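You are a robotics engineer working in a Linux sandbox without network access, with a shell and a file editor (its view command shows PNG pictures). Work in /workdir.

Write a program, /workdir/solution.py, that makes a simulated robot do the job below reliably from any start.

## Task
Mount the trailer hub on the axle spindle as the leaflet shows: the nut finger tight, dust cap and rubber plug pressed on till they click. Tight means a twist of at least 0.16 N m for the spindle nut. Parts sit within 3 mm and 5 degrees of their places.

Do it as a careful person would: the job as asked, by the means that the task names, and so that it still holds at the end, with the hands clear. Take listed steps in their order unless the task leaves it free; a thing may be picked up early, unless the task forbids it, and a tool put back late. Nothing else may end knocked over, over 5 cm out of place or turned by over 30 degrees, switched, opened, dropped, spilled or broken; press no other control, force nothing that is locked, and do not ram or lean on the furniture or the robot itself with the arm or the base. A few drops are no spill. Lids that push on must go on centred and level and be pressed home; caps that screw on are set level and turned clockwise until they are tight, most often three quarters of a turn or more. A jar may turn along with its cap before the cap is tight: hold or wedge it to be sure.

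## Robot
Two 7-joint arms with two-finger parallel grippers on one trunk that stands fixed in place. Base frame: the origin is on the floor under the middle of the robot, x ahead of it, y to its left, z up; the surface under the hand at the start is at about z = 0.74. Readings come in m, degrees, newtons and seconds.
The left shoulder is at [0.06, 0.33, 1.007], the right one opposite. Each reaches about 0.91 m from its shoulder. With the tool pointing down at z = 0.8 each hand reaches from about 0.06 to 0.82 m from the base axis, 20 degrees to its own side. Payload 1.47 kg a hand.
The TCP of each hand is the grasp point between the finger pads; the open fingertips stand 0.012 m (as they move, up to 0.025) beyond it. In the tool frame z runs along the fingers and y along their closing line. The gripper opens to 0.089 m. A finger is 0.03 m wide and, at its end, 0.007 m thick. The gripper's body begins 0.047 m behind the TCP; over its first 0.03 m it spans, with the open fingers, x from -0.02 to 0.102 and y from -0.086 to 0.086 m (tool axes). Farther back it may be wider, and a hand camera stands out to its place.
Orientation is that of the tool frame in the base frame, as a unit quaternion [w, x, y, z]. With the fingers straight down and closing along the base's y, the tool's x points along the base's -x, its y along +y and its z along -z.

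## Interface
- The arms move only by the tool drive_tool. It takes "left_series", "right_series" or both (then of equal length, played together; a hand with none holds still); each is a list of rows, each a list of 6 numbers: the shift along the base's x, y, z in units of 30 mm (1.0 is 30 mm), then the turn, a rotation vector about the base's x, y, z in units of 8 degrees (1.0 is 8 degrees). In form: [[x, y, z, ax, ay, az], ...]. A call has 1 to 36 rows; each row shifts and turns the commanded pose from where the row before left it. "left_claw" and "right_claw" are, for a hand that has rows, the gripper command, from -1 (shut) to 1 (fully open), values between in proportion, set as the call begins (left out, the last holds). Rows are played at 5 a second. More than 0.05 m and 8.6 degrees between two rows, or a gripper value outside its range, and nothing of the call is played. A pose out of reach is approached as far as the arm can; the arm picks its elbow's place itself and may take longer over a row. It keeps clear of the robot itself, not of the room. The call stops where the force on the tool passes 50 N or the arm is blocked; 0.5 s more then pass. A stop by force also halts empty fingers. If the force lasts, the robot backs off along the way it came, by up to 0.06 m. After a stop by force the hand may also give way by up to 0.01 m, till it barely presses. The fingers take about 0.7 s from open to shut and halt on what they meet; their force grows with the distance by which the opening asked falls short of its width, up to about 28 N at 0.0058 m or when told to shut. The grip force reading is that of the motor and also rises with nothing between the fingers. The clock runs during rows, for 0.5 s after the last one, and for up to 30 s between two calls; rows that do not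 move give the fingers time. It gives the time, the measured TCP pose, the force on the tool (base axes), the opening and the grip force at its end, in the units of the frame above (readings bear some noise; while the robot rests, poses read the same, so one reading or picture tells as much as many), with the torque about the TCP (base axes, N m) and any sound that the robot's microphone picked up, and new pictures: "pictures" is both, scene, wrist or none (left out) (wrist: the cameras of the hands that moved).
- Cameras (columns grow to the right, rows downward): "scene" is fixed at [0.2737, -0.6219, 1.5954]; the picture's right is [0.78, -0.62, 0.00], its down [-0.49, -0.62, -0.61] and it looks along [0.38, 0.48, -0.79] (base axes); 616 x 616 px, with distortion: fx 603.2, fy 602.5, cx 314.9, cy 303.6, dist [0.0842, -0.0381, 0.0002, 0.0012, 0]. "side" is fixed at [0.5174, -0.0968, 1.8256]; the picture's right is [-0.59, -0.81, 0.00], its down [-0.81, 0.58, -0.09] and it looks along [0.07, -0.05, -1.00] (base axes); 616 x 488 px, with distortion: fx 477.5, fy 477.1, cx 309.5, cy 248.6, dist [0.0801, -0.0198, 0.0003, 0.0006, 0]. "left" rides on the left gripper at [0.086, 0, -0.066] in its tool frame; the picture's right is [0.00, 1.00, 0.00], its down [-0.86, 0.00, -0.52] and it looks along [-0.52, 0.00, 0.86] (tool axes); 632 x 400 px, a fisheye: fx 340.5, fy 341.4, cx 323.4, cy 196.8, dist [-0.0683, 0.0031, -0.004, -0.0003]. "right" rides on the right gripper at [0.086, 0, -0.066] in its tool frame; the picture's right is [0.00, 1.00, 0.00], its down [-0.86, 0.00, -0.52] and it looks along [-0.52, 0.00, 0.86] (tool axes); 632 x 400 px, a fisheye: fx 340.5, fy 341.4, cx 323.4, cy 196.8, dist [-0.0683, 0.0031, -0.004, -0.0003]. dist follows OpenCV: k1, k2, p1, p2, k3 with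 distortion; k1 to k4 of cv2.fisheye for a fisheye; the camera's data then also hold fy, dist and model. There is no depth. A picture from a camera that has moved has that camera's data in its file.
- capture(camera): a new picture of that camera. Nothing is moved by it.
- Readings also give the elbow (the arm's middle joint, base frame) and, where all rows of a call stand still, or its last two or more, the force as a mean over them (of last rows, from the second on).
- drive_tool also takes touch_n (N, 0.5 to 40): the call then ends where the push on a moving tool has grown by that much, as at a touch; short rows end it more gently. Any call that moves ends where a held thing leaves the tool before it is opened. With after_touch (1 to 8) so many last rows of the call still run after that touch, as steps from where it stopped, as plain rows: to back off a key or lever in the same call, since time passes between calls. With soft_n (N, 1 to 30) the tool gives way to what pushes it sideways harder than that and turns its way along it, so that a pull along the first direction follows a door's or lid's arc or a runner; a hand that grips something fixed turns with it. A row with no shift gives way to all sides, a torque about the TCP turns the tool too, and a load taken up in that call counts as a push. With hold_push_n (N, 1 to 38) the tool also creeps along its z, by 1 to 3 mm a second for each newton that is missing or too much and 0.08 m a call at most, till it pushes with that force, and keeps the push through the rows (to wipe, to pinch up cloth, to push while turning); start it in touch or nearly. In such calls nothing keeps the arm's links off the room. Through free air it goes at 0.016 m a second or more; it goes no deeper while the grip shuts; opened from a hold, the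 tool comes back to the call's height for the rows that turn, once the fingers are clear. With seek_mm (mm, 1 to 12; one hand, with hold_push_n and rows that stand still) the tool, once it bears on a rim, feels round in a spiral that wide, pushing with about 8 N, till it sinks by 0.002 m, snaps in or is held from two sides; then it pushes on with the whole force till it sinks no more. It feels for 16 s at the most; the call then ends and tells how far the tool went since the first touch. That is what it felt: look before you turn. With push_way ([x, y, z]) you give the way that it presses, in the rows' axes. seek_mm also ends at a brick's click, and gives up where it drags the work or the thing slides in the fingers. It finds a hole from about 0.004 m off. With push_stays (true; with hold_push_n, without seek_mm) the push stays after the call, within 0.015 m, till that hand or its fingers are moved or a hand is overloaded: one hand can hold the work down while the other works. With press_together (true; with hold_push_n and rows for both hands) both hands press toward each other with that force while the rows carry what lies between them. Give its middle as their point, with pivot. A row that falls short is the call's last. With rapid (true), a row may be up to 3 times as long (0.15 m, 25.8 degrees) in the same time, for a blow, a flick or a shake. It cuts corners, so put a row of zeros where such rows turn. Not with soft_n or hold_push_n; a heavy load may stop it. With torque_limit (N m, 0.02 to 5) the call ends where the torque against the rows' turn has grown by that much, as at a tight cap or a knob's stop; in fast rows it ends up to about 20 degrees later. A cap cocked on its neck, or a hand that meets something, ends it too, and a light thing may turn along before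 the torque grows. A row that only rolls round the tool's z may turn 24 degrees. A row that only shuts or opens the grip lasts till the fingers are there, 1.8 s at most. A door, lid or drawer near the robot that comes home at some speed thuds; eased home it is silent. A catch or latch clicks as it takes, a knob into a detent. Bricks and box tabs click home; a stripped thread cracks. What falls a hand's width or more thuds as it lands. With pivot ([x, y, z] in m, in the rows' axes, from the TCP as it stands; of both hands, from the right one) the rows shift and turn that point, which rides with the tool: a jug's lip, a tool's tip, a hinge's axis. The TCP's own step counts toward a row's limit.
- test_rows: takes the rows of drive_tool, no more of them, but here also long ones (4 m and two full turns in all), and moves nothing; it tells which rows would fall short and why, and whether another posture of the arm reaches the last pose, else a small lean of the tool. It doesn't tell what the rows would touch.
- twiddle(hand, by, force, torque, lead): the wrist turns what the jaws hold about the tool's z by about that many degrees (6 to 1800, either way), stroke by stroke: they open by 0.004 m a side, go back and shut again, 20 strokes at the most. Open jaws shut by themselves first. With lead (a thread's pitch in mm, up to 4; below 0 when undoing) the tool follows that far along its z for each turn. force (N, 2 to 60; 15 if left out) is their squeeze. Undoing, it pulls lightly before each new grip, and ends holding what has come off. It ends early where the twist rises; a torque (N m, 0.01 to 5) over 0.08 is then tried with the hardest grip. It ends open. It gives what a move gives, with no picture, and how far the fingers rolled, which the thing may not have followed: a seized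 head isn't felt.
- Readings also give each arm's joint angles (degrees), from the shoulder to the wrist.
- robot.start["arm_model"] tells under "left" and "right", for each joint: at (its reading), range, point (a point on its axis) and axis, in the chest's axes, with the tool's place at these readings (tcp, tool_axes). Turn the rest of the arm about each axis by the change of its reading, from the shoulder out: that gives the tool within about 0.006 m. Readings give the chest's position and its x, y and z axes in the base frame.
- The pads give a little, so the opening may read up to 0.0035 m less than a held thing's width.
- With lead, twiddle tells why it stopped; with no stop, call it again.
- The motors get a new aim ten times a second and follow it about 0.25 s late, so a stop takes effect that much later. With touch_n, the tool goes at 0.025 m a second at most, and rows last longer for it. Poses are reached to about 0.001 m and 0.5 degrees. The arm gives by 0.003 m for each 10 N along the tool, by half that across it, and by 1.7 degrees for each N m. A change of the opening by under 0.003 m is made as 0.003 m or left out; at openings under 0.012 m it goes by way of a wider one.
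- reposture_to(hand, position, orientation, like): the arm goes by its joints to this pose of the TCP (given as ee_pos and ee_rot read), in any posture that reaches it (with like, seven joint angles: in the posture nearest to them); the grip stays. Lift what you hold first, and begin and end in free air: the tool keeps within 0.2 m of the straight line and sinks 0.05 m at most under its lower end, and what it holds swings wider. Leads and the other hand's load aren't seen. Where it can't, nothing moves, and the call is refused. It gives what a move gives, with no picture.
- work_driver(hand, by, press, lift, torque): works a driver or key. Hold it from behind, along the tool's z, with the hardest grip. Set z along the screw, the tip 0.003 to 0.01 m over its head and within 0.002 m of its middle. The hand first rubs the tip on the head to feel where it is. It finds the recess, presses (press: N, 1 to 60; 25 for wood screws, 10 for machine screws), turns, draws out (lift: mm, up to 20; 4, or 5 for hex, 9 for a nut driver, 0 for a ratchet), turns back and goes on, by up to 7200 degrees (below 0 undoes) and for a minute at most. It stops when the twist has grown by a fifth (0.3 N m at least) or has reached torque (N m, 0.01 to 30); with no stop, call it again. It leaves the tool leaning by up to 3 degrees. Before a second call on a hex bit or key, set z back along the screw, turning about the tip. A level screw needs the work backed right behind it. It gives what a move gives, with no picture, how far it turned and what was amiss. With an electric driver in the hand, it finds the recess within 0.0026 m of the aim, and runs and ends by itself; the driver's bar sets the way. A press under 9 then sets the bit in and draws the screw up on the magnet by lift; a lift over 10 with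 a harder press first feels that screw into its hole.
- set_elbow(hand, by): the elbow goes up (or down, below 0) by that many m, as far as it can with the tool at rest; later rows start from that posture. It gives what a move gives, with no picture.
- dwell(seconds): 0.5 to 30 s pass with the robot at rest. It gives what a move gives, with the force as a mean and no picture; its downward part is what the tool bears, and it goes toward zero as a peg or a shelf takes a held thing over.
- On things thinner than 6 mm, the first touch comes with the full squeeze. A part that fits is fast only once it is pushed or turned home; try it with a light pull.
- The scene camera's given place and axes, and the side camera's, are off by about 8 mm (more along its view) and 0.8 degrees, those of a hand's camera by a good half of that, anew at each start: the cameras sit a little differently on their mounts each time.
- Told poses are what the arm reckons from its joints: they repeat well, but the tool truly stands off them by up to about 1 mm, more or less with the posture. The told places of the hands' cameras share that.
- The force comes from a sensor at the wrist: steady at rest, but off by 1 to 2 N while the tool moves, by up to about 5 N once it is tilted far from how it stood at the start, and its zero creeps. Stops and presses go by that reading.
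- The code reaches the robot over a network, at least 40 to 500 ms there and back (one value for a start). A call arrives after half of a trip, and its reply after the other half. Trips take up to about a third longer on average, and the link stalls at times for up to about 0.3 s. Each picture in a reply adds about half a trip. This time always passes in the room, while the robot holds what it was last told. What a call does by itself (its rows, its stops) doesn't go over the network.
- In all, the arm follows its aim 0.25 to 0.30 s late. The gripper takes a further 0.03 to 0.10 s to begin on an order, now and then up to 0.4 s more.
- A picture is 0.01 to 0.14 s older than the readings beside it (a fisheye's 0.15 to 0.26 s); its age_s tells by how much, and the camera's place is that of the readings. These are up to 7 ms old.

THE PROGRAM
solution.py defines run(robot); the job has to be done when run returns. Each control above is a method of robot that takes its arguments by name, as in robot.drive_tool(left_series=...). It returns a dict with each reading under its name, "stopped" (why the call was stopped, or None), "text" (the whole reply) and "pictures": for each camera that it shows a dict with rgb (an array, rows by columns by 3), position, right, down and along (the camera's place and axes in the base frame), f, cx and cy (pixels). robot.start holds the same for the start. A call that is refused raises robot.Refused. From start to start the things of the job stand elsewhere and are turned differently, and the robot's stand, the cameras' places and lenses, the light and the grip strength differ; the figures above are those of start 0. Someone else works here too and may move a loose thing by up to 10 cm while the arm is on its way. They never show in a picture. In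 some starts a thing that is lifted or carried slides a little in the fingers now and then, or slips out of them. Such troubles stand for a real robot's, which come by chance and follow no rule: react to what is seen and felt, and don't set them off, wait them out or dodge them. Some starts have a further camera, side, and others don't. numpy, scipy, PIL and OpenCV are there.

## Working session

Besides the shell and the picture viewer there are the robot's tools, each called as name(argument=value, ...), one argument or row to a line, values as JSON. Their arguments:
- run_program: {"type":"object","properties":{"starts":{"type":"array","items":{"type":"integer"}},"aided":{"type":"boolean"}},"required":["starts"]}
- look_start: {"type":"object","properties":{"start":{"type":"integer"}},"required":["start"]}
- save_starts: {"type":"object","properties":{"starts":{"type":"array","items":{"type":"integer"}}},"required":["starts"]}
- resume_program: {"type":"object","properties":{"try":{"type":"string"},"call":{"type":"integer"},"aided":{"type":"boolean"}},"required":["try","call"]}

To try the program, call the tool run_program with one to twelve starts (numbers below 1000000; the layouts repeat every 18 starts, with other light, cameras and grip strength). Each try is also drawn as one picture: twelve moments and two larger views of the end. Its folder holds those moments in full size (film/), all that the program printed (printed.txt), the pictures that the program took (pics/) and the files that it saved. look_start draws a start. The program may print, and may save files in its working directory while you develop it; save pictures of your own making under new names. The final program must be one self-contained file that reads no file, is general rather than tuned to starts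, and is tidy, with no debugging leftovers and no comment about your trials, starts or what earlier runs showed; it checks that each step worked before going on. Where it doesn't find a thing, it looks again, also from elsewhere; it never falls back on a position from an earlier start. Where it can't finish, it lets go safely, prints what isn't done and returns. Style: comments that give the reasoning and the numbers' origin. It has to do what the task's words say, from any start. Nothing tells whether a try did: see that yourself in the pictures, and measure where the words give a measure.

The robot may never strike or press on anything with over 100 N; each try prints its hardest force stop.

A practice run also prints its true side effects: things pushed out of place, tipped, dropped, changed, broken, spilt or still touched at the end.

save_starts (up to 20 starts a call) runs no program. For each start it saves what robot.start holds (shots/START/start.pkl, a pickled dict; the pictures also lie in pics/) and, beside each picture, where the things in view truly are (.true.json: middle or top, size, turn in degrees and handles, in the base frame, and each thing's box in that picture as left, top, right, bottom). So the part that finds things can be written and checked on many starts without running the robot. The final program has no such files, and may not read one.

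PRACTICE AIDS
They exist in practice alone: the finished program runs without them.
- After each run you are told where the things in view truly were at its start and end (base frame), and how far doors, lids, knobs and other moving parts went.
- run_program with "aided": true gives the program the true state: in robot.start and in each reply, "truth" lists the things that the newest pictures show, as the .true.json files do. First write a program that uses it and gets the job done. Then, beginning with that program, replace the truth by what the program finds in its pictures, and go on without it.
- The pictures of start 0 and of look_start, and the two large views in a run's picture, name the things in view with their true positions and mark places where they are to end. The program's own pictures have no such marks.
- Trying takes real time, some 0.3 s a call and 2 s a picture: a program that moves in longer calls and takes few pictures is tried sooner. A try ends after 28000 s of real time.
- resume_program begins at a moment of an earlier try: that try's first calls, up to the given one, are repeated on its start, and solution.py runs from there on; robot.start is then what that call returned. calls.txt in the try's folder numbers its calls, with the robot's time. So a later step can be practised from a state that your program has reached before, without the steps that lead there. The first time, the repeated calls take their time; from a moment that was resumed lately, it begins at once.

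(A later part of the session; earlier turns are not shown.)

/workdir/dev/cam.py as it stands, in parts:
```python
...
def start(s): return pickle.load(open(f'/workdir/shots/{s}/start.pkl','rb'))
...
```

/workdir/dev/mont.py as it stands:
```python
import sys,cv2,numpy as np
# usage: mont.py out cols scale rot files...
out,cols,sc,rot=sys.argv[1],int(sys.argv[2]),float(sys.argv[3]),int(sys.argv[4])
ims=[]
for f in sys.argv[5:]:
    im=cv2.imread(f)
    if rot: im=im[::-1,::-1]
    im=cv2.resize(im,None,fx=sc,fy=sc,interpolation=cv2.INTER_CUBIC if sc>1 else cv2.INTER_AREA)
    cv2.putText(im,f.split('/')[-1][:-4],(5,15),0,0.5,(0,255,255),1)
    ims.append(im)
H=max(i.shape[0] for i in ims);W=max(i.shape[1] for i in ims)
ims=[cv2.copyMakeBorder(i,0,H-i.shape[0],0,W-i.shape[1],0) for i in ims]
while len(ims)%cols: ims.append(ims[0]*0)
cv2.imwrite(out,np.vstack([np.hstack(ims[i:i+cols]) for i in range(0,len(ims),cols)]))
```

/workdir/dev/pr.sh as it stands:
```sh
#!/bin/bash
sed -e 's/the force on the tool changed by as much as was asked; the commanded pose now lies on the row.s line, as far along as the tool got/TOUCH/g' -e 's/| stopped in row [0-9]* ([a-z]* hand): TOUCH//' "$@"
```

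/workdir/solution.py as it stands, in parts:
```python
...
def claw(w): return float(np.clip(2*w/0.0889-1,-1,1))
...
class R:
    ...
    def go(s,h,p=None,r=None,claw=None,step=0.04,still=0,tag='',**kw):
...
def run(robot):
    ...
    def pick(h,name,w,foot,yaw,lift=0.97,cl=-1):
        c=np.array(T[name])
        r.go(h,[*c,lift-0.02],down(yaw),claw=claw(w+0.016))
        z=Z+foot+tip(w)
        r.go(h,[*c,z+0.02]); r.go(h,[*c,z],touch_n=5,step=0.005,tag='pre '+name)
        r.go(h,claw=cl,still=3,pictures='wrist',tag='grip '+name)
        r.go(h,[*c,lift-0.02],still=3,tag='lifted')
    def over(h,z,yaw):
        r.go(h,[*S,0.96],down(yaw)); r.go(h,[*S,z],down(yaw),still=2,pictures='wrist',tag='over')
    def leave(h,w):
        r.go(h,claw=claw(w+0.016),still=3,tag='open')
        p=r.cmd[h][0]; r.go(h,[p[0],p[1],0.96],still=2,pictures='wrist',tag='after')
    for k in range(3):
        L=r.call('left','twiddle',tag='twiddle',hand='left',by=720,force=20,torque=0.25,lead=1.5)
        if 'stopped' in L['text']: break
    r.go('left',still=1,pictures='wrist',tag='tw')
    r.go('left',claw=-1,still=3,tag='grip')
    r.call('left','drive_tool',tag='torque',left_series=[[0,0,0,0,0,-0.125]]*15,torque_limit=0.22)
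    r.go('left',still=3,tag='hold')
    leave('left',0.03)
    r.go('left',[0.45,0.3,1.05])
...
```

resume_program(
  try="008_start0",
  call=70,
  aided=true,
)

```text
start 0: the program ran to its end; ended at 425 s after 21 calls; force stops 0; side effects: none; picture: runs/009_start0/film.png
truly, at the start (base frame, m): grease seal middle [0.552, -0.434, 0.744], turned -68.0 degrees; large bearing middle [0.412, -0.046, 0.748], turned -76.0 degrees; trailer hub middle [0.699, 0.032, 0.778], turned -153.0 degrees; small bearing middle [0.724, -0.15, 0.747], turned -45.0 degrees; thrust washer middle [0.66, -0.295, 0.762], turned -99.0 degrees; nut retainer middle [0.427, -0.189, 0.745], turned 73.0 degrees; spindle nut middle [0.689, 0.216, 0.747], turned -44.0 degrees; dust cap middle [0.509, -0.186, 0.76], turned 91.0 degrees; grease plug middle [0.538, 0.057, 0.746], turned -69.0 degrees
truly, at the end (base frame, m): trailer hub middle [0.609, -0.079, 0.824], turned -135.0 degrees; small bearing middle [0.61, -0.08, 0.855], turned 44.0 degrees; thrust washer middle [0.61, -0.079, 0.864], turned -110.0 degrees; nut retainer middle [0.61, -0.081, 0.877], turned 57.0 degrees; spindle nut middle [0.61, -0.08, 0.873], turned 177.0 degrees; dust cap middle [0.509, -0.186, 0.76], turned 91.0 degrees; grease plug middle [0.538, 0.057, 0.746], turned -69.0 degrees; washer rest middle [0.66, -0.295, 0.75], turned -99.0 degrees; leaflet middle [0.95, -0.191, 0.873], turned -91.0 degrees
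 [-0.5, 0.1, 0.0] M [-0.03, -0.08, 0.0] w 0.041 0.0 None | 
grip t 371.5 l [0.6101, -0.0795, 0.8963] F [-0.5, -0.2, -0.1] M [0.01, -0.1, -0.01] w 0.0274 28.2 None | 
torque t 372.9 l [0.6101, -0.0794, 0.8963] F [-0.5, 0.4, 0.0] M [-0.04, -0.08, -0.15] w 0.0266 28.3 stopped in row 3 (left hand): the torque grew by the amount asked; the commanded pose is now the measured one | stopped in row 3 (left hand): the torque grew by the amount asked; the commanded pose is now the measured one
hold t 374.7 l [0.6101, -0.0794, 0.8963] F [-0.7, 0.2, -0.1] M [-0.01, -0.1, -0.07] w 0.0266 28.5 None | 
open t 376.6 l [0.6101, -0.0794, 0.8963] F [-0.6, 0.2, -0.2] M [-0.04, -0.09, 0.0] w 0.0464 0.1 None | 
after t 378.3 l [0.6101, -0.0792, 0.9601] F [-0.2, 0.2, -0.2] M [-0.03, -0.03, 0.0] w 0.0464 0.0 None | 
 t 382.4 l [0.4503, 0.2995, 1.0501] F [-0.4, -0.1, 0.0] M [0.0, -0.07, 0.0] w 0.0464 0.0 None | 
 t 385.1 r [0.4265, -0.1904, 0.9704] F [0.1, -0.3, -0.1] M [0.06, 0.0, 0.0] w 0.0536 0.1 None | 
 t 386.5 r [0.4268, -0.1902, 0.95] F [0.1, -0.5, 0.0] M [0.09, 0.0, 0.01] w 0.0536 0.1 None | 
 t 388.4 r [0.4267, -0.1895, 0.7865] F [0.2, -0.3, 0.1] M [0.05, 0.01, 0.0] w 0.054 0.1 None | 
pre ret t 390.3 r [0.4262, -0.1895, 0.766] F [0.0, 0.2, -0.3] M [-0.01, -0.01, 0.0] w 0.0536 0.1 None | 
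grip ret t 392.3 r [0.4264, -0.1899, 0.766] F [0.3, -0.5, -0.2] M [0.09, 0.03, 0.0] w 0.0367 27.6 None | 
lifted t 395.0 r [0.4263, -0.1903, 0.9502] F [0.1, -0.4, -0.2] M [0.06, 0.01, -0.01] w 0.0367 27.4 None | 
 t 397.2 r [0.6096, -0.08, 0.9599] F [0.0, -0.3, -0.5] M [0.06, 0.0, 0.0] w 0.0367 27.2 None | 
over t 398.7 r [0.6092, -0.0808, 0.9244] F [0.1, -0.4, -0.1] M [0.06, 0.01, 0.0] w 0.0367 27.7 None | 
down t 403.0 r [0.6097, -0.0799, 0.8978] F [-0.1, -0.5, 0.3] M [0.07, -0.01, 0.0] w 0.0367 28.2 stopped in row 17 (right hand): the force on the tool changed by as much as was asked; the commanded pose now lies on the row's line, as far along as the tool got | stopped in row 17 (right hand): the force on the tool changed by as much as was asked; the commanded pose now lies on the row's line, as far along as the tool got
seek t 420.7 r [0.6097, -0.0808, 0.8955] F [0.9, -0.5, 4.8] M [0.09, 0.09, 0.02] w 0.036 25.7 None | the right tool went since the first touch: [0.0, -0.001, -0.0024]
open t 423.1 r [0.6097, -0.0808, 0.8955] F [0.2, -0.7, -0.1] M [0.11, 0.03, 0.0] w 0.0533 0.0 None | 
after t 424.8 r [0.6089, -0.0809, 0.9562] F [0.2, -0.5, -0.1] M [0.1, 0.03, 0.0] w 0.0533 0.1 None |
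```

```bash
cd /workdir; dev/pr.sh runs/009_start0/printed.txt | head -3; tail -1 runs/009_start0/calls.txt; P=runs/009_start0/pics; python3 dev/mont.py v/a.png 3 1 1 $(ls $P/*.png | grep -v -e scene -e side -e 000_ | sed -n '2,7p')
python3 - <<'EOF'
s=open('solution.py').read()
i=s.index("    for k in range(3):")
s=s[:i]+'''    pick('right','cap',0.057,0.018,-20,cl=claw(0.053))
    over('right',0.94,-20)
    r.go('right',[*S,0.87],touch_n=4,step=0.002,pictures='wrist',tag='down')
    r.go('right',still=10,hold_push_n=10,pictures='wrist',tag='push10')
    leave('right',0.057)
    r.go('right',claw=-1,still=3)
    r.go('right',[*S,0.90],touch_n=4,step=0.004,tag='down')
    for f in (15,25,38): r.go('right',still=10,hold_push_n=f,tag='push%d'%f)
    leave('right',0.057)
    pick('right','plug',0.032,0.004,-20,cl=claw(0.028))
    over('right',0.94,-20)
    r.go('right',[*S,0.87],touch_n=3,step=0.002,pictures='wrist',tag='down')
    r.go('right',still=10,hold_push_n=8,pictures='wrist',tag='push8')
    leave('right',0.032)
    r.go('right',claw=-1,still=3)
    r.go('right',[*S,0.90],touch_n=4,step=0.004,tag='down')
    for f in (15,25,38): r.go('right',still=10,hold_push_n=f,tag='push%d'%f)
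    leave('right',0.057)
    pickle.dump(r.log,open('log.pkl','wb'))
'''
open('solution.py','w').write(s)
EOF
```

```text
twiddle t 344.0 l [0.6101, -0.0792, 0.8971] F [-0.4, -0.2, 0.0] M [0.01, -0.07, 0.0] w 0.041 0.0 None | fingers rolled: 720.0 / strokes: 5
twiddle t 368.1 l [0.6102, -0.0794, 0.8962] F [-0.5, -0.1, -0.2] M [0.01, -0.09, 0.0] w 0.041 0.0 the twist at the wrist rose to the torque asked for | fingers rolled: 136.0 / strokes: 3 / stopped: the twist at the wrist rose to the torque asked for
tw t 369.3 l [0.6102, -0.0794, 0.8963] F [-0.5, 0.1, 0.0] M [-0.03, -0.08, 0.0] w 0.041 0.0 None | 
91 424.8 s drive_tool
```

View /workdir/v/a.png

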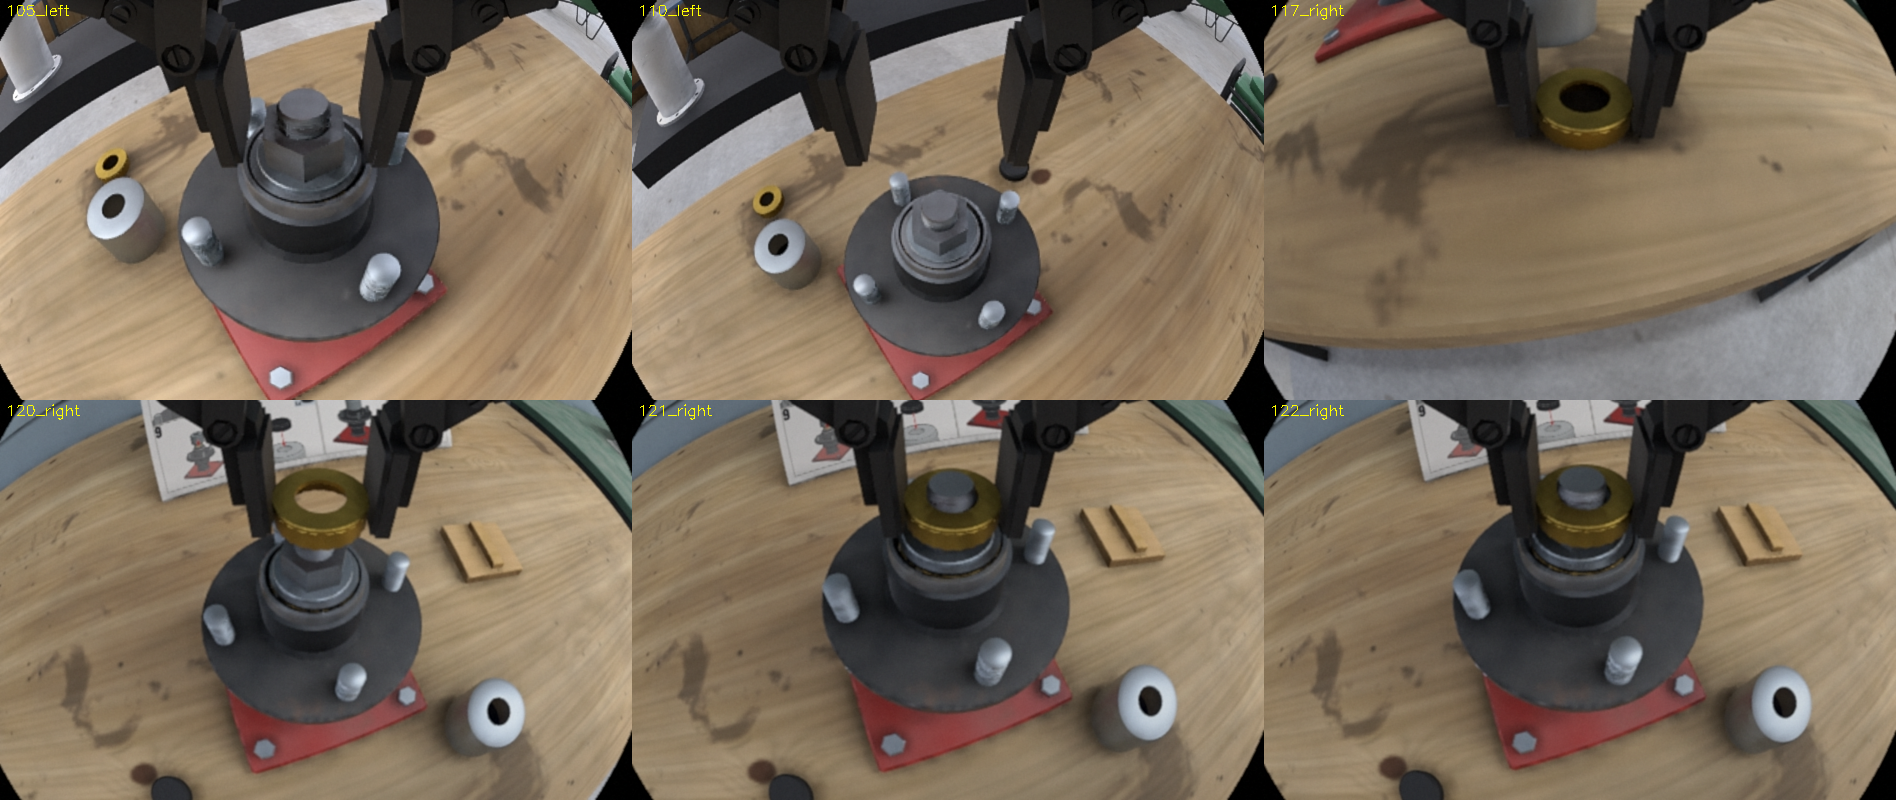

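resume_program(
  try="009_start0",
  call=91,
  aided=true,
)

```text
start 0: the program ran to its end; ended at 515 s after 36 calls; force stops 0; side effects: none; picture: runs/010_start0/film.png
truly, at the start (base frame, m): grease seal middle [0.552, -0.434, 0.744], turned -68.0 degrees; large bearing middle [0.412, -0.046, 0.748], turned -76.0 degrees; trailer hub middle [0.699, 0.032, 0.778], turned -153.0 degrees; small bearing middle [0.724, -0.15, 0.747], turned -45.0 degrees; thrust washer middle [0.66, -0.295, 0.762], turned -99.0 degrees; nut retainer middle [0.427, -0.189, 0.745], turned 73.0 degrees; spindle nut middle [0.689, 0.216, 0.747], turned -44.0 degrees; dust cap middle [0.509, -0.186, 0.76], turned 91.0 degrees; grease plug middle [0.538, 0.057, 0.746], turned -69.0 degrees
truly, at the end (base frame, m): trailer hub middle [0.61, -0.079, 0.824], turned -135.0 degrees; small bearing middle [0.61, -0.08, 0.855], turned 44.0 degrees; thrust washer middle [0.61, -0.079, 0.864], turned -110.0 degrees; nut retainer middle [0.61, -0.081, 0.877], turned 57.0 degrees; spindle nut middle [0.61, -0.08, 0.873], turned 177.0 degrees; dust cap middle [0.61, -0.079, 0.877], turned 91.0 degrees; grease plug middle [0.61, -0.079, 0.901], turned -69.0 degrees; washer rest middle [0.66, -0.295, 0.75], turned -99.0 degrees; leaflet middle [0.95, -0.191, 0.873], turned -91.0 degrees
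 row 2 (right hand): the force on the tool changed by as much as was asked; the commanded pose now lies on the row's line, as far along as the tool got | stopped in row 2 (right hand): the force on the tool changed by as much as was asked; the commanded pose now lies on the row's line, as far along as the tool got
grip plug t 480.2 r [0.5384, 0.0564, 0.7648] F [-1.1, -1.7, 3.9] M [0.04, 0.04, 0.0] w 0.0313 11.1 None | 
lifted t 482.8 r [0.5381, 0.0572, 0.9502] F [0.1, -0.7, -0.2] M [0.11, 0.02, 0.0] w 0.0313 11.1 None | 
 t 484.5 r [0.6106, -0.078, 0.9604] F [0.1, -0.5, -0.3] M [0.09, 0.03, 0.01] w 0.0313 11.4 None | 
over t 485.9 r [0.6103, -0.0787, 0.9401] F [0.0, -0.6, -0.1] M [0.1, 0.01, -0.01] w 0.0317 12.4 None | 
down t 489.3 r [0.6105, -0.0785, 0.9221] F [0.2, -0.5, 0.4] M [0.09, 0.01, 0.0] w 0.0317 16.3 stopped in row 11 (right hand): the force on the tool changed by as much as was asked; the commanded pose now lies on the row's line, as far along as the tool got | stopped in row 11 (right hand): the force on the tool changed by as much as was asked; the commanded pose now lies on the row's line, as far along as the tool got
push8 t 492.5 r [0.6105, -0.0784, 0.922] F [-2.8, -2.4, 7.6] M [0.05, 0.15, 0.01] w 0.0317 16.6 None | 
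open t 494.9 r [0.6105, -0.0785, 0.9221] F [0.0, -0.5, 0.0] M [0.09, 0.01, 0.0] w 0.0475 0.1 None | 
after t 496.4 r [0.6107, -0.0793, 0.9551] F [0.1, -0.6, -0.2] M [0.09, 0.01, 0.0] w 0.0475 0.0 None | 
 t 498.6 r [0.6106, -0.0793, 0.9548] F [0.1, -0.6, -0.2] M [0.09, 0.01, 0.0] w 0.0 19.9 None | 
down t 501.0 r [0.6108, -0.0785, 0.9326] F [0.2, -0.6, 0.1] M [0.08, 0.03, -0.01] w 0.0 22.3 stopped in row 8 (right hand): the force on the tool changed by as much as was asked; the commanded pose now lies on the row's line, as far along as the tool got | stopped in row 8 (right hand): the force on the tool changed by as much as was asked; the commanded pose now lies on the row's line, as far along as the tool got
push15 t 504.1 r [0.6112, -0.0782, 0.9323] F [-5.0, -3.4, 15.0] M [0.04, 0.24, 0.0] w 0.0 21.9 None | 
push25 t 507.2 r [0.6112, -0.0782, 0.9321] F [-9.5, -6.0, 25.1] M [-0.04, 0.4, 0.02] w 0.0 21.6 None | 
push38 t 510.2 r [0.611, -0.0788, 0.9315] F [-16.4, -10.8, 37.5] M [-0.09, 0.7, 0.17] w 0.0 21.6 None | heard: snap
open t 513.6 r [0.612, -0.0784, 0.931] F [0.1, -0.5, -0.2] M [0.08, 0.0, 0.0] w 0.0727 0.0 None | 
after t 515.1 r [0.6104, -0.0784, 0.9338] F [0.2, -0.5, -0.1] M [0.08, 0.02, 0.0] w 0.0727 0.0 None |
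```

```bash
cd /workdir; dev/pr.sh runs/010_start0/printed.txt | head -22 | cut -c1-200; P=runs/010_start0/pics; python3 dev/mont.py v/a.png 4 0.72 1 $(ls $P/*.png | grep -v -e scene -e side -e 000_ )
```

```text
 t 427.4 r [0.5086, -0.1846, 0.9503] F [0.2, -0.6, -0.2] M [0.1, 0.03, 0.01] w 0.0731 0.1 None | 
 t 429.3 r [0.5087, -0.1847, 0.7993] F [0.1, -0.4, -0.2] M [0.08, 0.01, 0.0] w 0.0731 0.1 None | 
pre cap t 431.9 r [0.5085, -0.1855, 0.7789] F [0.2, -0.7, 0.0] M [0.11, 0.03, 0.0] w 0.0731 0.0 None | 
grip cap t 433.8 r [0.5084, -0.1855, 0.779] F [0.0, -0.9, 0.1] M [0.12, 0.02, 0.0] w 0.0565 18.9 None | 
lifted t 436.4 r [0.5085, -0.1857, 0.9494] F [0.3, -0.5, -0.7] M [0.08, 0.05, 0.0] w 0.0565 19.0 None | 
 t 438.1 r [0.6106, -0.0782, 0.9587] F [0.3, -0.8, -0.5] M [0.14, 0.02, 0.0] w 0.0565 18.4 None | 
over t 439.6 r [0.6097, -0.0785, 0.9397] F [0.2, -0.8, -0.7] M [0.13, 0.03, 0.0] w 0.0565 18.2 None | 
down t 445.5 r [0.6093, -0.0782, 0.8965] F [-0.1, -0.7, 0.5] M [0.1, 0.05, 0.0] w 0.0565 18.1 stopped in row 24 (right hand): TOUCH 
push10 t 449.3 r [0.6093, -0.0779, 0.8961] F [-4.3, -3.0, 9.4] M [0.05, 0.13, 0.01] w 0.0565 16.2 None | 
open t 451.9 r [0.6093, -0.078, 0.8963] F [0.2, -0.7, -0.2] M [0.11, 0.04, 0.01] w 0.0727 0.1 None | 
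after t 453.6 r [0.6095, -0.0779, 0.9537] F [0.1, -0.6, -0.3] M [0.09, 0.02, 0.0] w 0.0727 0.1 None | 
 t 456.1 r [0.6096, -0.0779, 0.9534] F [0.1, -0.6, -0.3] M [0.09, 0.01, 0.0] w 0.0 21.9 None | 
down t 459.0 r [0.6103, -0.079, 0.9225] F [0.0, -0.9, 0.5] M [0.1, 0.02, 0.0] w 0.0 22.5 stopped in row 10 (right hand): TOUCH 
push15 t 462.1 r [0.6105, -0.0784, 0.9221] F [-4.6, -3.1, 15.3] M [0.06, 0.24, 0.01] w 0.0 22.4 None | 
push25 t 465.1 r [0.6103, -0.0787, 0.9212] F [-10.5, -7.0, 24.8] M [-0.04, 0.43, 0.05] w 0.0 22.2 None | heard: snap
push38 t 468.2 r [0.6103, -0.0786, 0.9211] F [-17.3, -10.0, 37.1] M [-0.09, 0.63, 0.04] w 0.0 22.3 None | 
open t 471.3 r [0.6113, -0.0787, 0.9199] F [0.2, -0.8, 0.0] M [0.11, 0.04, 0.01] w 0.0731 0.1 None | 
after t 472.8 r [0.6107, -0.0792, 0.9339] F [0.2, -0.6, -0.2] M [0.11, 0.03, 0.0] w 0.0731 0.0 None | 
 t 474.7 r [0.5385, 0.0557, 0.924] F [1.1, -0.7, -0.2] M [0.09, 0.14, 0.0] w 0.0479 0.0 None | 
 t 476.6 r [0.5378, 0.0563, 0.7632] F [-0.6, -0.3, 2.6] M [0.04, 0.02, -0.01] w 0.0482 0.6 None | 
pre plug t 477.9 r [0.5376, 0.056, 0.7632] F [-0.1, -0.6, 0.8] M [0.06, -0.01, -0.01] w 0.0479 0.1 stopped in row 2 (right hand): TOUCH 
grip plug t 480.2 r [0.5384, 0.0564, 0.7648] F [-1.1, -1.7, 3.9] M [0.04, 0.04, 0.0] w 0.0313 11.1 None | 
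```

View /workdir/v/a.png

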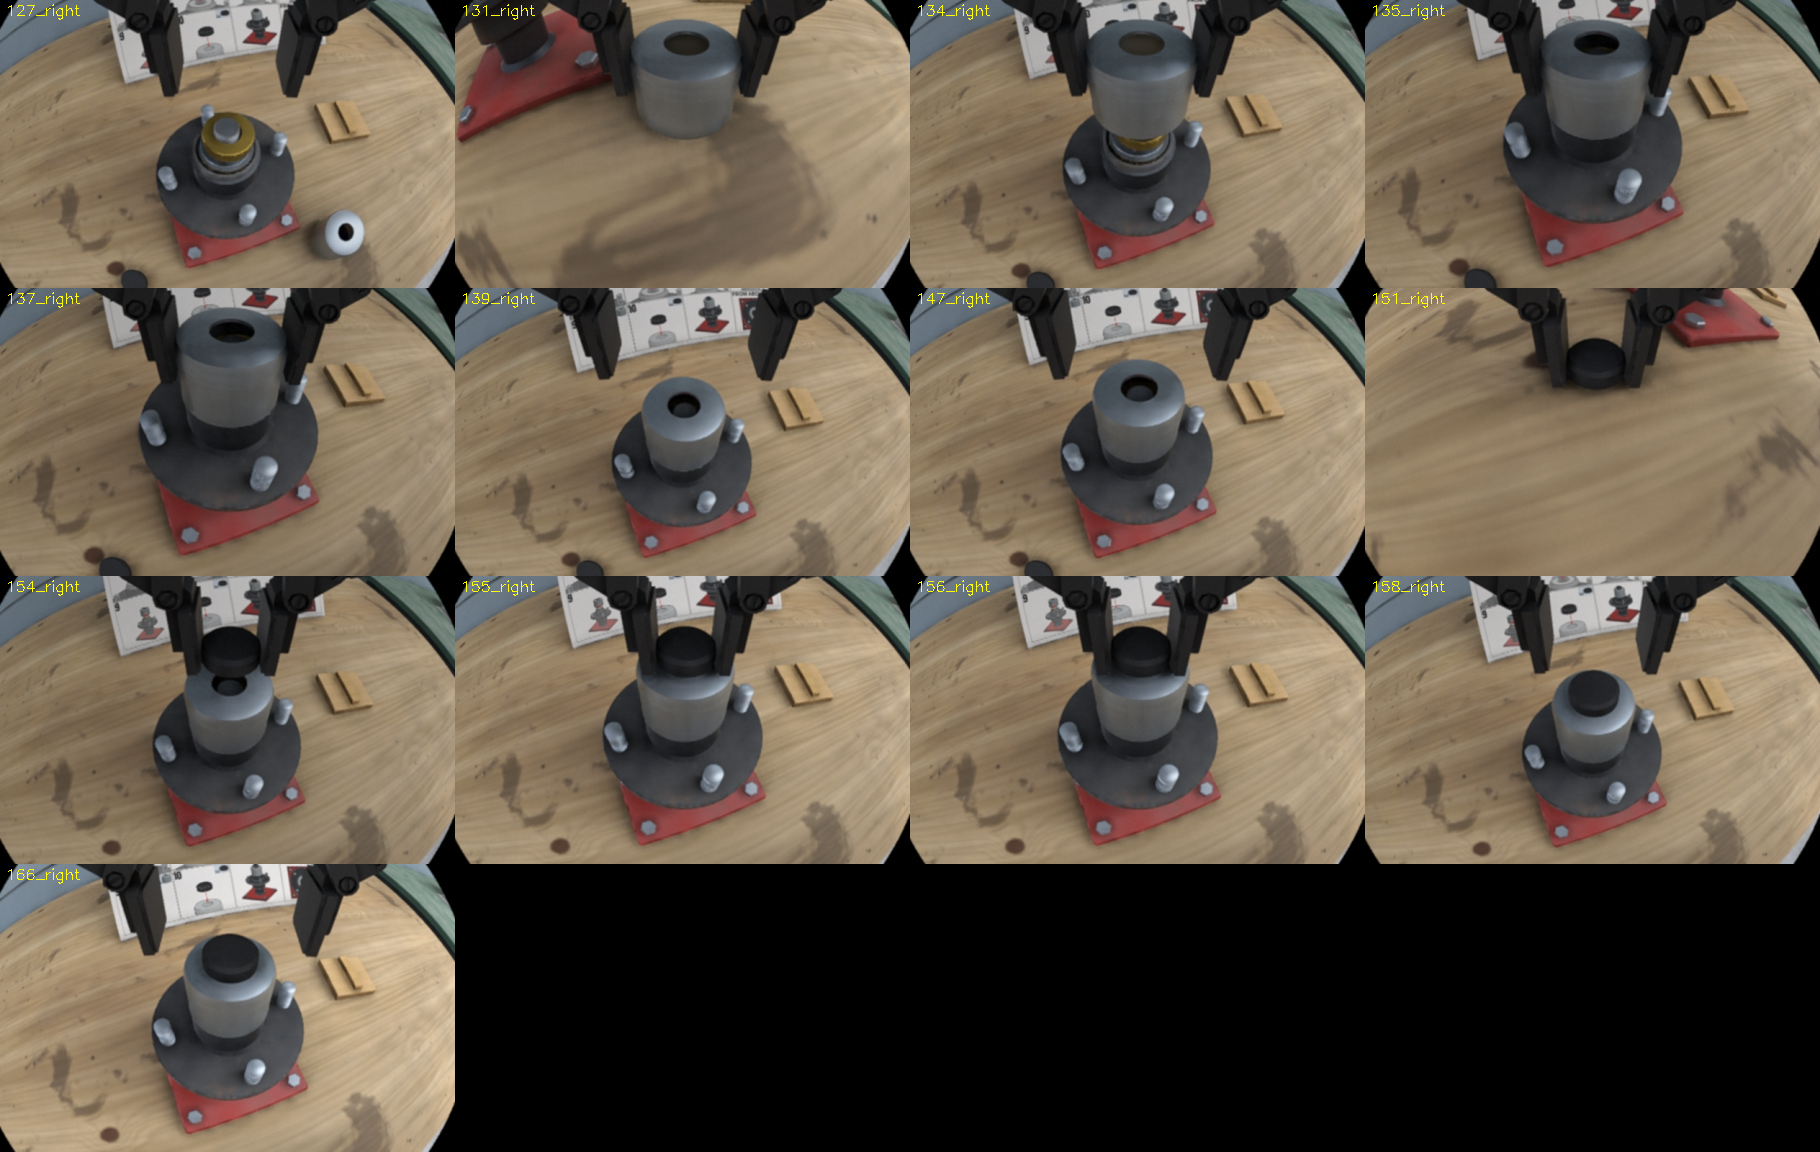

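```bash
cd /workdir
cat > solution.py <<'EOF'
import numpy as np
import cv2
from scipy.spatial.transform import Rotation
def tool_axes(yaw,pitch=0.0):
    return Rotation.from_euler('ZY',[yaw,180-pitch],degrees=True)
SURVEY=[(0.42,0.20,1.00,20,0),(0.50,0.25,0.98,90,0),(0.36,0.45,0.98,170,-25),(0.62,0.45,0.98,180,-25),(0.62,0.12,0.98,170,-25),
        (0.38,0.14,0.98,160,-25),(0.55,0.28,0.96,180,12),(0.50,0.35,0.98,270,0),(0.36,0.40,1.04,180,0)]
def run(robot):
    st={h:np.r_[robot.start[h+'_ee_pos'],0,0] for h in ('left','right')}
    def go(h,q,**kw):
        a=st[h]; q=np.array(q,float); d=q-a
        n=int(np.ceil(max(np.linalg.norm(d[:3])/0.04,np.hypot(d[3],d[4])/8,1)))
        P=[a+d*k/n for k in range(n+1)]
        rows=[np.r_[(v[:3]-u[:3])/0.03,(tool_axes(*v[3:])*tool_axes(*u[3:]).inv()).as_rotvec(degrees=True)/8].tolist() for u,v in zip(P,P[1:])]+[[0]*6]*2
        L=robot.drive_tool(**{h+'_series':rows},**kw); st[h]=q
        print(h,q,L[h+'_ee_pos'],L[h+'_joint angles'],L['stopped'],[l for l in L['text'].split('\n') if 'reach' in l])
    go('left',(0.36,0.40,1.06,0,0))
    for h,s in (('right',-1),('left',1)):
        for k,(x,y,z,yaw,p) in enumerate(SURVEY):
            go(h,(x,s*y,z,s*yaw,p),**({'pictures':'wrist'} if k<8 else {}))
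EOF
```

```text
(no output)
```

run_program(
  starts=[108,109,110,111,112,113,114,115,116,117,118,119],
  aided=true,
)

```text
start 108: the program ran to its end; ended at 58 s after 19 calls; force stops 0; side effects: none; picture: runs/011_start108/film.png
truly, at the start (base frame, m): grease seal middle [0.552, -0.434, 0.744], turned -68.0 degrees; large bearing middle [0.412, -0.046, 0.748], turned -76.0 degrees; trailer hub middle [0.699, 0.032, 0.778], turned -153.0 degrees; small bearing middle [0.724, -0.15, 0.747], turned -45.0 degrees; thrust washer middle [0.66, -0.295, 0.762], turned -99.0 degrees; nut retainer middle [0.427, -0.189, 0.745], turned 73.0 degrees; spindle nut middle [0.689, 0.215, 0.747], turned -44.0 degrees; dust cap middle [0.509, -0.186, 0.76], turned 91.0 degrees; grease plug middle [0.538, 0.057, 0.746], turned -69.0 degrees
truly, at the end (base frame, m): grease seal middle [0.552, -0.434, 0.744], turned -68.0 degrees; large bearing middle [0.412, -0.046, 0.748], turned -76.0 degrees; trailer hub middle [0.699, 0.032, 0.778], turned -153.0 degrees; small bearing middle [0.724, -0.15, 0.747], turned -45.0 degrees; thrust washer middle [0.66, -0.295, 0.762], turned -99.0 degrees; nut retainer middle [0.427, -0.189, 0.745], turned 73.0 degrees; spindle nut middle [0.689, 0.215, 0.747], turned -44.0 degrees; dust cap middle [0.509, -0.186, 0.76], turned 91.0 degrees; grease plug middle [0.538, 0.057, 0.746], turned -69.0 degrees; washer rest middle [0.66, -0.295, 0.75], turned -99.0 degrees
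left [0.36 0.4  1.06 0.   0.  ] [0.3593, 0.4005, 1.0599] [41.0, -45.7, -36.4, 130.5, -25.1, 89.1, -165.7] None []
right [  0.42  -0.2    1.   -20.     0.  ] [0.4196, -0.2002, 1.0] [61.0, -22.6, -36.0, 129.2, -13.8, 70.1, -127.9] None []
right [  0.5   -0.25   0.98 -90.     0.  ] [0.5002, -0.2501, 0.9797] [49.0, -5.8, -37.5, 119.9, -3.7, 64.8, -77.0] None []
right [   0.36   -0.45    0.98 -170.    -25.  ] [0.3601, -0.4504, 0.9796] [4.7, -55.1, -33.1, 159.9, -18.7, 48.4, -21.5] None []
right [   0.62   -0.45    0.98 -180.    -25.  ] [0.6203, -0.45, 0.9801] [29.0, 5.7, -43.3, 118.5, 16.9, 34.2, -25.4] None []
right [ 6.2e-01 -1.2e-01  9.8e-01 -1.7e+02 -2.5e+01] [0.6204, -0.1199, 0.9799] [51.7, 10.0, -31.4, 113.4, 0.4, 33.5, 11.4] None []
right [ 3.8e-01 -1.4e-01  9.8e-01 -1.6e+02 -2.5e+01] [0.3797, -0.1407, 0.9798] [51.3, -39.1, -17.9, 155.6, -27.6, 40.3, 32.9] None []
right [   0.55   -0.28    0.96 -180.     12.  ] [0.5497, -0.2804, 0.9603] [43.7, 18.8, -44.4, 98.3, 12.9, 80.4, -3.8] None []
right [   0.5    -0.35    0.98 -270.      0.  ] [0.4989, -0.3502, 0.9806] [48.3, -9.5, -48.3, 121.4, -7.9, 65.1, 93.6] None []
right [   0.36   -0.4     1.04 -180.      0.  ] [0.3587, -0.4005, 1.0406] [51.8, -53.5, -42.5, 133.0, -32.8, 91.5, 22.2] None []
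left [ 0.42  0.2   1.   20.    0.  ] [0.42, 0.2003, 0.9999] [49.6, -20.0, -26.3, 129.3, -9.4, 69.2, -131.7] None []
left [ 0.5   0.25  0.98 90.    0.  ] [0.4999, 0.2509, 0.9802] [38.1, -5.4, -27.0, 120.2, -2.5, 64.5, -77.8] None []
left [  0.36   0.45   0.98 170.   -25.  ] [0.3599, 0.4509, 0.9796] [-1.3, -52.2, -27.6, 160.2, -11.0, 47.2, -27.4] None []
left [  0.62   0.45   0.98 180.   -25.  ] [0.6204, 0.4508, 0.9795] [17.1, 4.9, -31.1, 118.8, 14.8, 33.5, -24.0] None []
left [ 6.2e-01  1.2e-01  9.8e-01  1.7e+02 -2.5e+01] [0.6197, 0.1212, 0.9802] [35.0, 8.7, -13.9, 113.6, -5.3, 33.6, 15.3] None []
left [ 3.8e-01  1.4e-01  9.8e-01  1.6e+02 -2.5e+01] [0.3805, 0.1416, 0.9797] [41.4, -37.6, -8.8, 156.0, -17.7, 38.2, 25.3] None []
left [  0.55   0.28   0.96 180.    12.  ] [0.5504, 0.2808, 0.9598] [31.6, 16.4, -30.2, 98.2, 8.6, 79.9, -0.9] None []
left [  0.5    0.35   0.98 270.     0.  ] [0.4994, 0.351, 0.9807] [30.5, -7.3, -31.9, 121.5, -4.0, 64.6, 90.7] None []
left [  0.36   0.4    1.04 180.     0.  ] [0.3588, 0.4008, 1.0409] [40.4, -46.2, -37.4, 133.7, -26.0, 86.4, 14.5] None []

start 109: the program ran to its end; ended at 55 s after 19 calls; force stops 0; side effects: none; picture: runs/011_start109/film.png
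truly, at the start (base frame, m): grease seal middle [0.676, -0.284, 0.744], turned -28.0 degrees; large bearing middle [0.437, 0.216, 0.748], turned 11.0 degrees; trailer hub middle [0.628, 0.269, 0.778], turned -168.0 degrees; small bearing middle [0.701, -0.175, 0.747], turned 97.0 degrees; thrust washer middle [0.602, -0.128, 0.762], turned -63.0 degrees; nut retainer middle [0.552, -0.388, 0.745], turned -125.0 degrees; spindle nut middle [0.574, 0.15, 0.747], turned 78.0 degrees; dust cap middle [0.437, -0.245, 0.76], turned 127.0 degrees; grease plug middle [0.436, 0.056, 0.746], turned -142.0 degrees
truly, at the end (base frame, m): grease seal middle [0.676, -0.284, 0.744], turned -28.0 degrees; large bearing middle [0.437, 0.216, 0.748], turned 11.0 degrees; trailer hub middle [0.628, 0.269, 0.778], turned -168.0 degrees; small bearing middle [0.701, -0.175, 0.747], turned 97.0 degrees; thrust washer middle [0.602, -0.128, 0.762], turned -63.0 degrees; nut retainer middle [0.552, -0.388, 0.745], turned -125.0 degrees; spindle nut middle [0.574, 0.15, 0.747], turned 78.0 degrees; dust cap middle [0.437, -0.245, 0.76], turned 127.0 degrees; grease plug middle [0.436, 0.056, 0.746], turned -142.0 degrees
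left [0.36 0.4  1.06 0.   0.  ] [0.3593, 0.4003, 1.0593] [59.4, -57.4, -43.4, 129.0, -35.8, 97.9, -153.3] None []
right [  0.42  -0.2    1.   -20.     0.  ] [0.4197, -0.1998, 0.9998] [46.5, -19.7, -23.5, 129.6, -8.5, 68.9, -132.5] None []
right [  0.5   -0.25   0.98 -90.     0.  ] [0.5001, -0.2504, 0.9803] [35.2, -5.1, -24.2, 119.9, -2.1, 64.9, -78.0] None []
right [   0.36   -0.45    0.98 -170.    -25.  ] [0.3603, -0.4498, 0.9807] [-2.5, -51.5, -26.2, 159.8, -9.3, 47.6, -28.4] None []
right [   0.62   -0.45    0.98 -180.    -25.  ] [0.6203, -0.4503, 0.9801] [14.8, 4.8, -28.8, 118.5, 14.6, 33.9, -23.7] None []
right [ 6.2e-01 -1.2e-01  9.8e-01 -1.7e+02 -2.5e+01] [0.62, -0.1198, 0.9805] [33.0, 8.6, -11.8, 113.5, -6.2, 33.6, 16.3] None []
right [ 3.8e-01 -1.4e-01  9.8e-01 -1.6e+02 -2.5e+01] [0.3802, -0.1409, 0.98] [38.8, -37.5, -6.0, 156.1, -15.5, 37.7, 23.7] None []
right [   0.55   -0.28    0.96 -180.     12.  ] [0.5499, -0.2799, 0.9605] [28.7, 15.7, -26.6, 98.3, 7.6, 79.7, 0.2] None []
right [   0.5    -0.35    0.98 -270.      0.  ] [0.4991, -0.3494, 0.9814] [27.2, -7.0, -28.5, 121.3, -3.6, 65.0, 90.5] None []
right [   0.36   -0.4     1.04 -180.      0.  ] [0.3595, -0.4004, 1.0408] [37.8, -44.7, -35.8, 133.9, -24.5, 85.4, 12.8] None []
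left [ 0.42  0.2   1.   20.    0.  ] [0.4199, 0.2004, 0.9995] [76.5, -28.4, -47.9, 128.8, -22.0, 72.6, -121.0] None []
left [ 0.5   0.25  0.98 90.    0.  ] [0.5, 0.2505, 0.9801] [64.7, -7.9, -52.0, 120.0, -7.1, 65.0, -74.3] None []
left [  0.36   0.45   0.98 170.   -25.  ] [0.3598, 0.4505, 0.9804] [10.5, -57.8, -37.7, 158.9, -25.4, 51.2, -16.0] None []
left [  0.62   0.45   0.98 180.   -25.  ] [0.6202, 0.4508, 0.9796] [45.4, 8.3, -60.6, 118.4, 22.7, 34.8, -29.7] None []
left [ 6.2e-01  1.2e-01  9.8e-01  1.7e+02 -2.5e+01] [0.6193, 0.1207, 0.9797] [69.8, 12.7, -50.6, 113.9, 8.6, 33.4, 5.9] None []
left [ 3.8e-01  1.4e-01  9.8e-01  1.6e+02 -2.5e+01] [0.3798, 0.1408, 0.9791] [65.9, -43.0, -30.8, 154.4, -40.7, 45.8, 42.3] None []
left [  0.55   0.28   0.96 180.    12.  ] [0.5494, 0.2802, 0.9602] [57.6, 26.6, -63.6, 97.6, 22.6, 83.4, -11.4] None []
left [  0.5    0.35   0.98 270.     0.  ] [0.4988, 0.3503, 0.9803] [90.4, 33.4, -106.4, 119.6, 33.5, 74.0, 60.4] None []
left [  0.36   0.4    1.04 180.     0.  ] [0.3589, 0.4007, 1.0408] [126.0, 40.7, -150.5, 134.7, 19.1, 82.4, -33.5] None []

start 110: the program ran to its end; ended at 53 s after 19 calls; force stops 0; side effects: none; picture: runs/011_start110/film.png
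truly, at the start (base frame, m): grease seal middle [0.604, -0.412, 0.744], turned 107.0 degrees; large bearing middle [0.639, 0.433, 0.748], turned 4.0 degrees; trailer hub middle [0.459, -0.053, 0.778], turned -76.0 degrees; small bearing middle [0.691, -0.396, 0.747], turned 58.0 degrees; thrust washer middle [0.604, -0.177, 0.762], turned -109.0 degrees; nut retainer middle [0.399, -0.37, 0.745], turned 148.0 degrees; spindle nut middle [0.68, 0.316, 0.747], turned 36.0 degrees; dust cap middle [0.72, -0.2, 0.76], turned -173.0 degrees; grease plug middle [0.694, 0.126, 0.746], turned -21.0 degrees; washer rest middle [0.604, -0.177, 0.75], turned -109.0 degrees
truly, at the end (base frame, m): grease seal middle [0.604, -0.412, 0.744], turned 107.0 degrees; large bearing middle [0.639, 0.433, 0.748], turned 4.0 degrees; trailer hub middle [0.459, -0.053, 0.778], turned -76.0 degrees; small bearing middle [0.691, -0.396, 0.747], turned 58.0 degrees; thrust washer middle [0.604, -0.177, 0.762], turned -109.0 degrees; nut retainer middle [0.399, -0.37, 0.745], turned 148.0 degrees; spindle nut middle [0.68, 0.316, 0.747], turned 36.0 degrees; dust cap middle [0.72, -0.2, 0.76], turned -173.0 degrees; grease plug middle [0.694, 0.126, 0.746], turned -21.0 degrees; washer rest middle [0.604, -0.177, 0.75], turned -109.0 degrees
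left [0.36 0.4  1.06 0.   0.  ] [0.3599, 0.4004, 1.0596] [50.8, -51.2, -40.8, 129.7, -30.7, 93.1, -159.4] None []
right [  0.42  -0.2    1.   -20.     0.  ] [0.4197, -0.1999, 0.9995] [74.7, -27.6, -46.6, 128.9, -20.9, 72.1, -121.8] None []
right [  0.5   -0.25   0.98 -90.     0.  ] [0.5006, -0.2506, 0.9803] [64.3, -7.3, -52.0, 119.5, -6.2, 65.3, -74.8] None []
right [   0.36   -0.45    0.98 -170.    -25.  ] [0.36, -0.4506, 0.9801] [10.2, -57.8, -37.6, 159.1, -25.3, 50.8, -15.7] None []
right [   0.62   -0.45    0.98 -180.    -25.  ] [0.6205, -0.4504, 0.9806] [44.8, 8.2, -60.0, 118.2, 22.5, 35.2, -29.3] None []
right [ 6.2e-01 -1.2e-01  9.8e-01 -1.7e+02 -2.5e+01] [0.6194, -0.1198, 0.9806] [68.4, 12.7, -49.1, 113.3, 8.0, 34.1, 6.6] None []
right [ 3.8e-01 -1.4e-01  9.8e-01 -1.6e+02 -2.5e+01] [0.3801, -0.1404, 0.98] [65.3, -42.6, -30.1, 154.1, -39.8, 45.7, 41.9] None []
right [   0.55   -0.28    0.96 -180.     12.  ] [0.55, -0.2802, 0.9608] [57.9, 27.4, -64.5, 97.2, 23.3, 83.9, -11.6] None []
right [   0.5    -0.35    0.98 -270.      0.  ] [0.4993, -0.3496, 0.9807] [89.8, 35.0, -106.3, 119.4, 34.6, 74.7, 60.0] None []
right [   0.36   -0.4     1.04 -180.      0.  ] [0.3589, -0.4006, 1.0408] [125.1, 41.0, -149.8, 134.5, 19.3, 82.7, -33.6] None []
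left [ 0.42  0.2   1.   20.    0.  ] [0.4199, 0.2003, 0.9997] [61.7, -22.8, -36.6, 129.3, -14.0, 69.9, -127.8] None []
left [ 0.5   0.25  0.98 90.    0.  ] [0.4996, 0.2513, 0.9802] [51.4, -6.2, -39.8, 120.0, -4.3, 64.9, -76.4] None []
left [  0.36   0.45   0.98 170.   -25.  ] [0.3604, 0.4513, 0.9796] [4.7, -54.7, -33.0, 159.7, -18.5, 48.6, -21.7] None []
left [  0.62   0.45   0.98 180.   -25.  ] [0.6203, 0.4506, 0.9802] [30.7, 5.7, -45.0, 118.8, 17.2, 33.7, -25.7] None []
left [ 6.2e-01  1.2e-01  9.8e-01  1.7e+02 -2.5e+01] [0.6199, 0.1205, 0.9798] [52.6, 10.1, -32.3, 113.4, 0.8, 33.8, 11.0] None []
left [ 3.8e-01  1.4e-01  9.8e-01  1.6e+02 -2.5e+01] [0.38, 0.1414, 0.9797] [51.9, -39.0, -18.5, 155.3, -27.9, 40.8, 32.7] None []
left [  0.55   0.28   0.96 180.    12.  ] [0.5501, 0.2808, 0.9602] [45.7, 19.8, -47.2, 98.0, 14.3, 80.9, -5.2] None []
left [  0.5    0.35   0.98 270.     0.  ] [0.4993, 0.3507, 0.981] [51.8, -10.2, -51.6, 121.3, -8.8, 65.3, 94.5] None []
left [  0.36   0.4    1.04 180.     0.  ] [0.3586, 0.4011, 1.0404] [52.8, -53.9, -43.0, 132.6, -33.3, 92.2, 22.7] None []

start 111: the program ran to its end; ended at 42 s after 19 calls; force stops 0; side effects: none; picture: runs/011_start111/film.png
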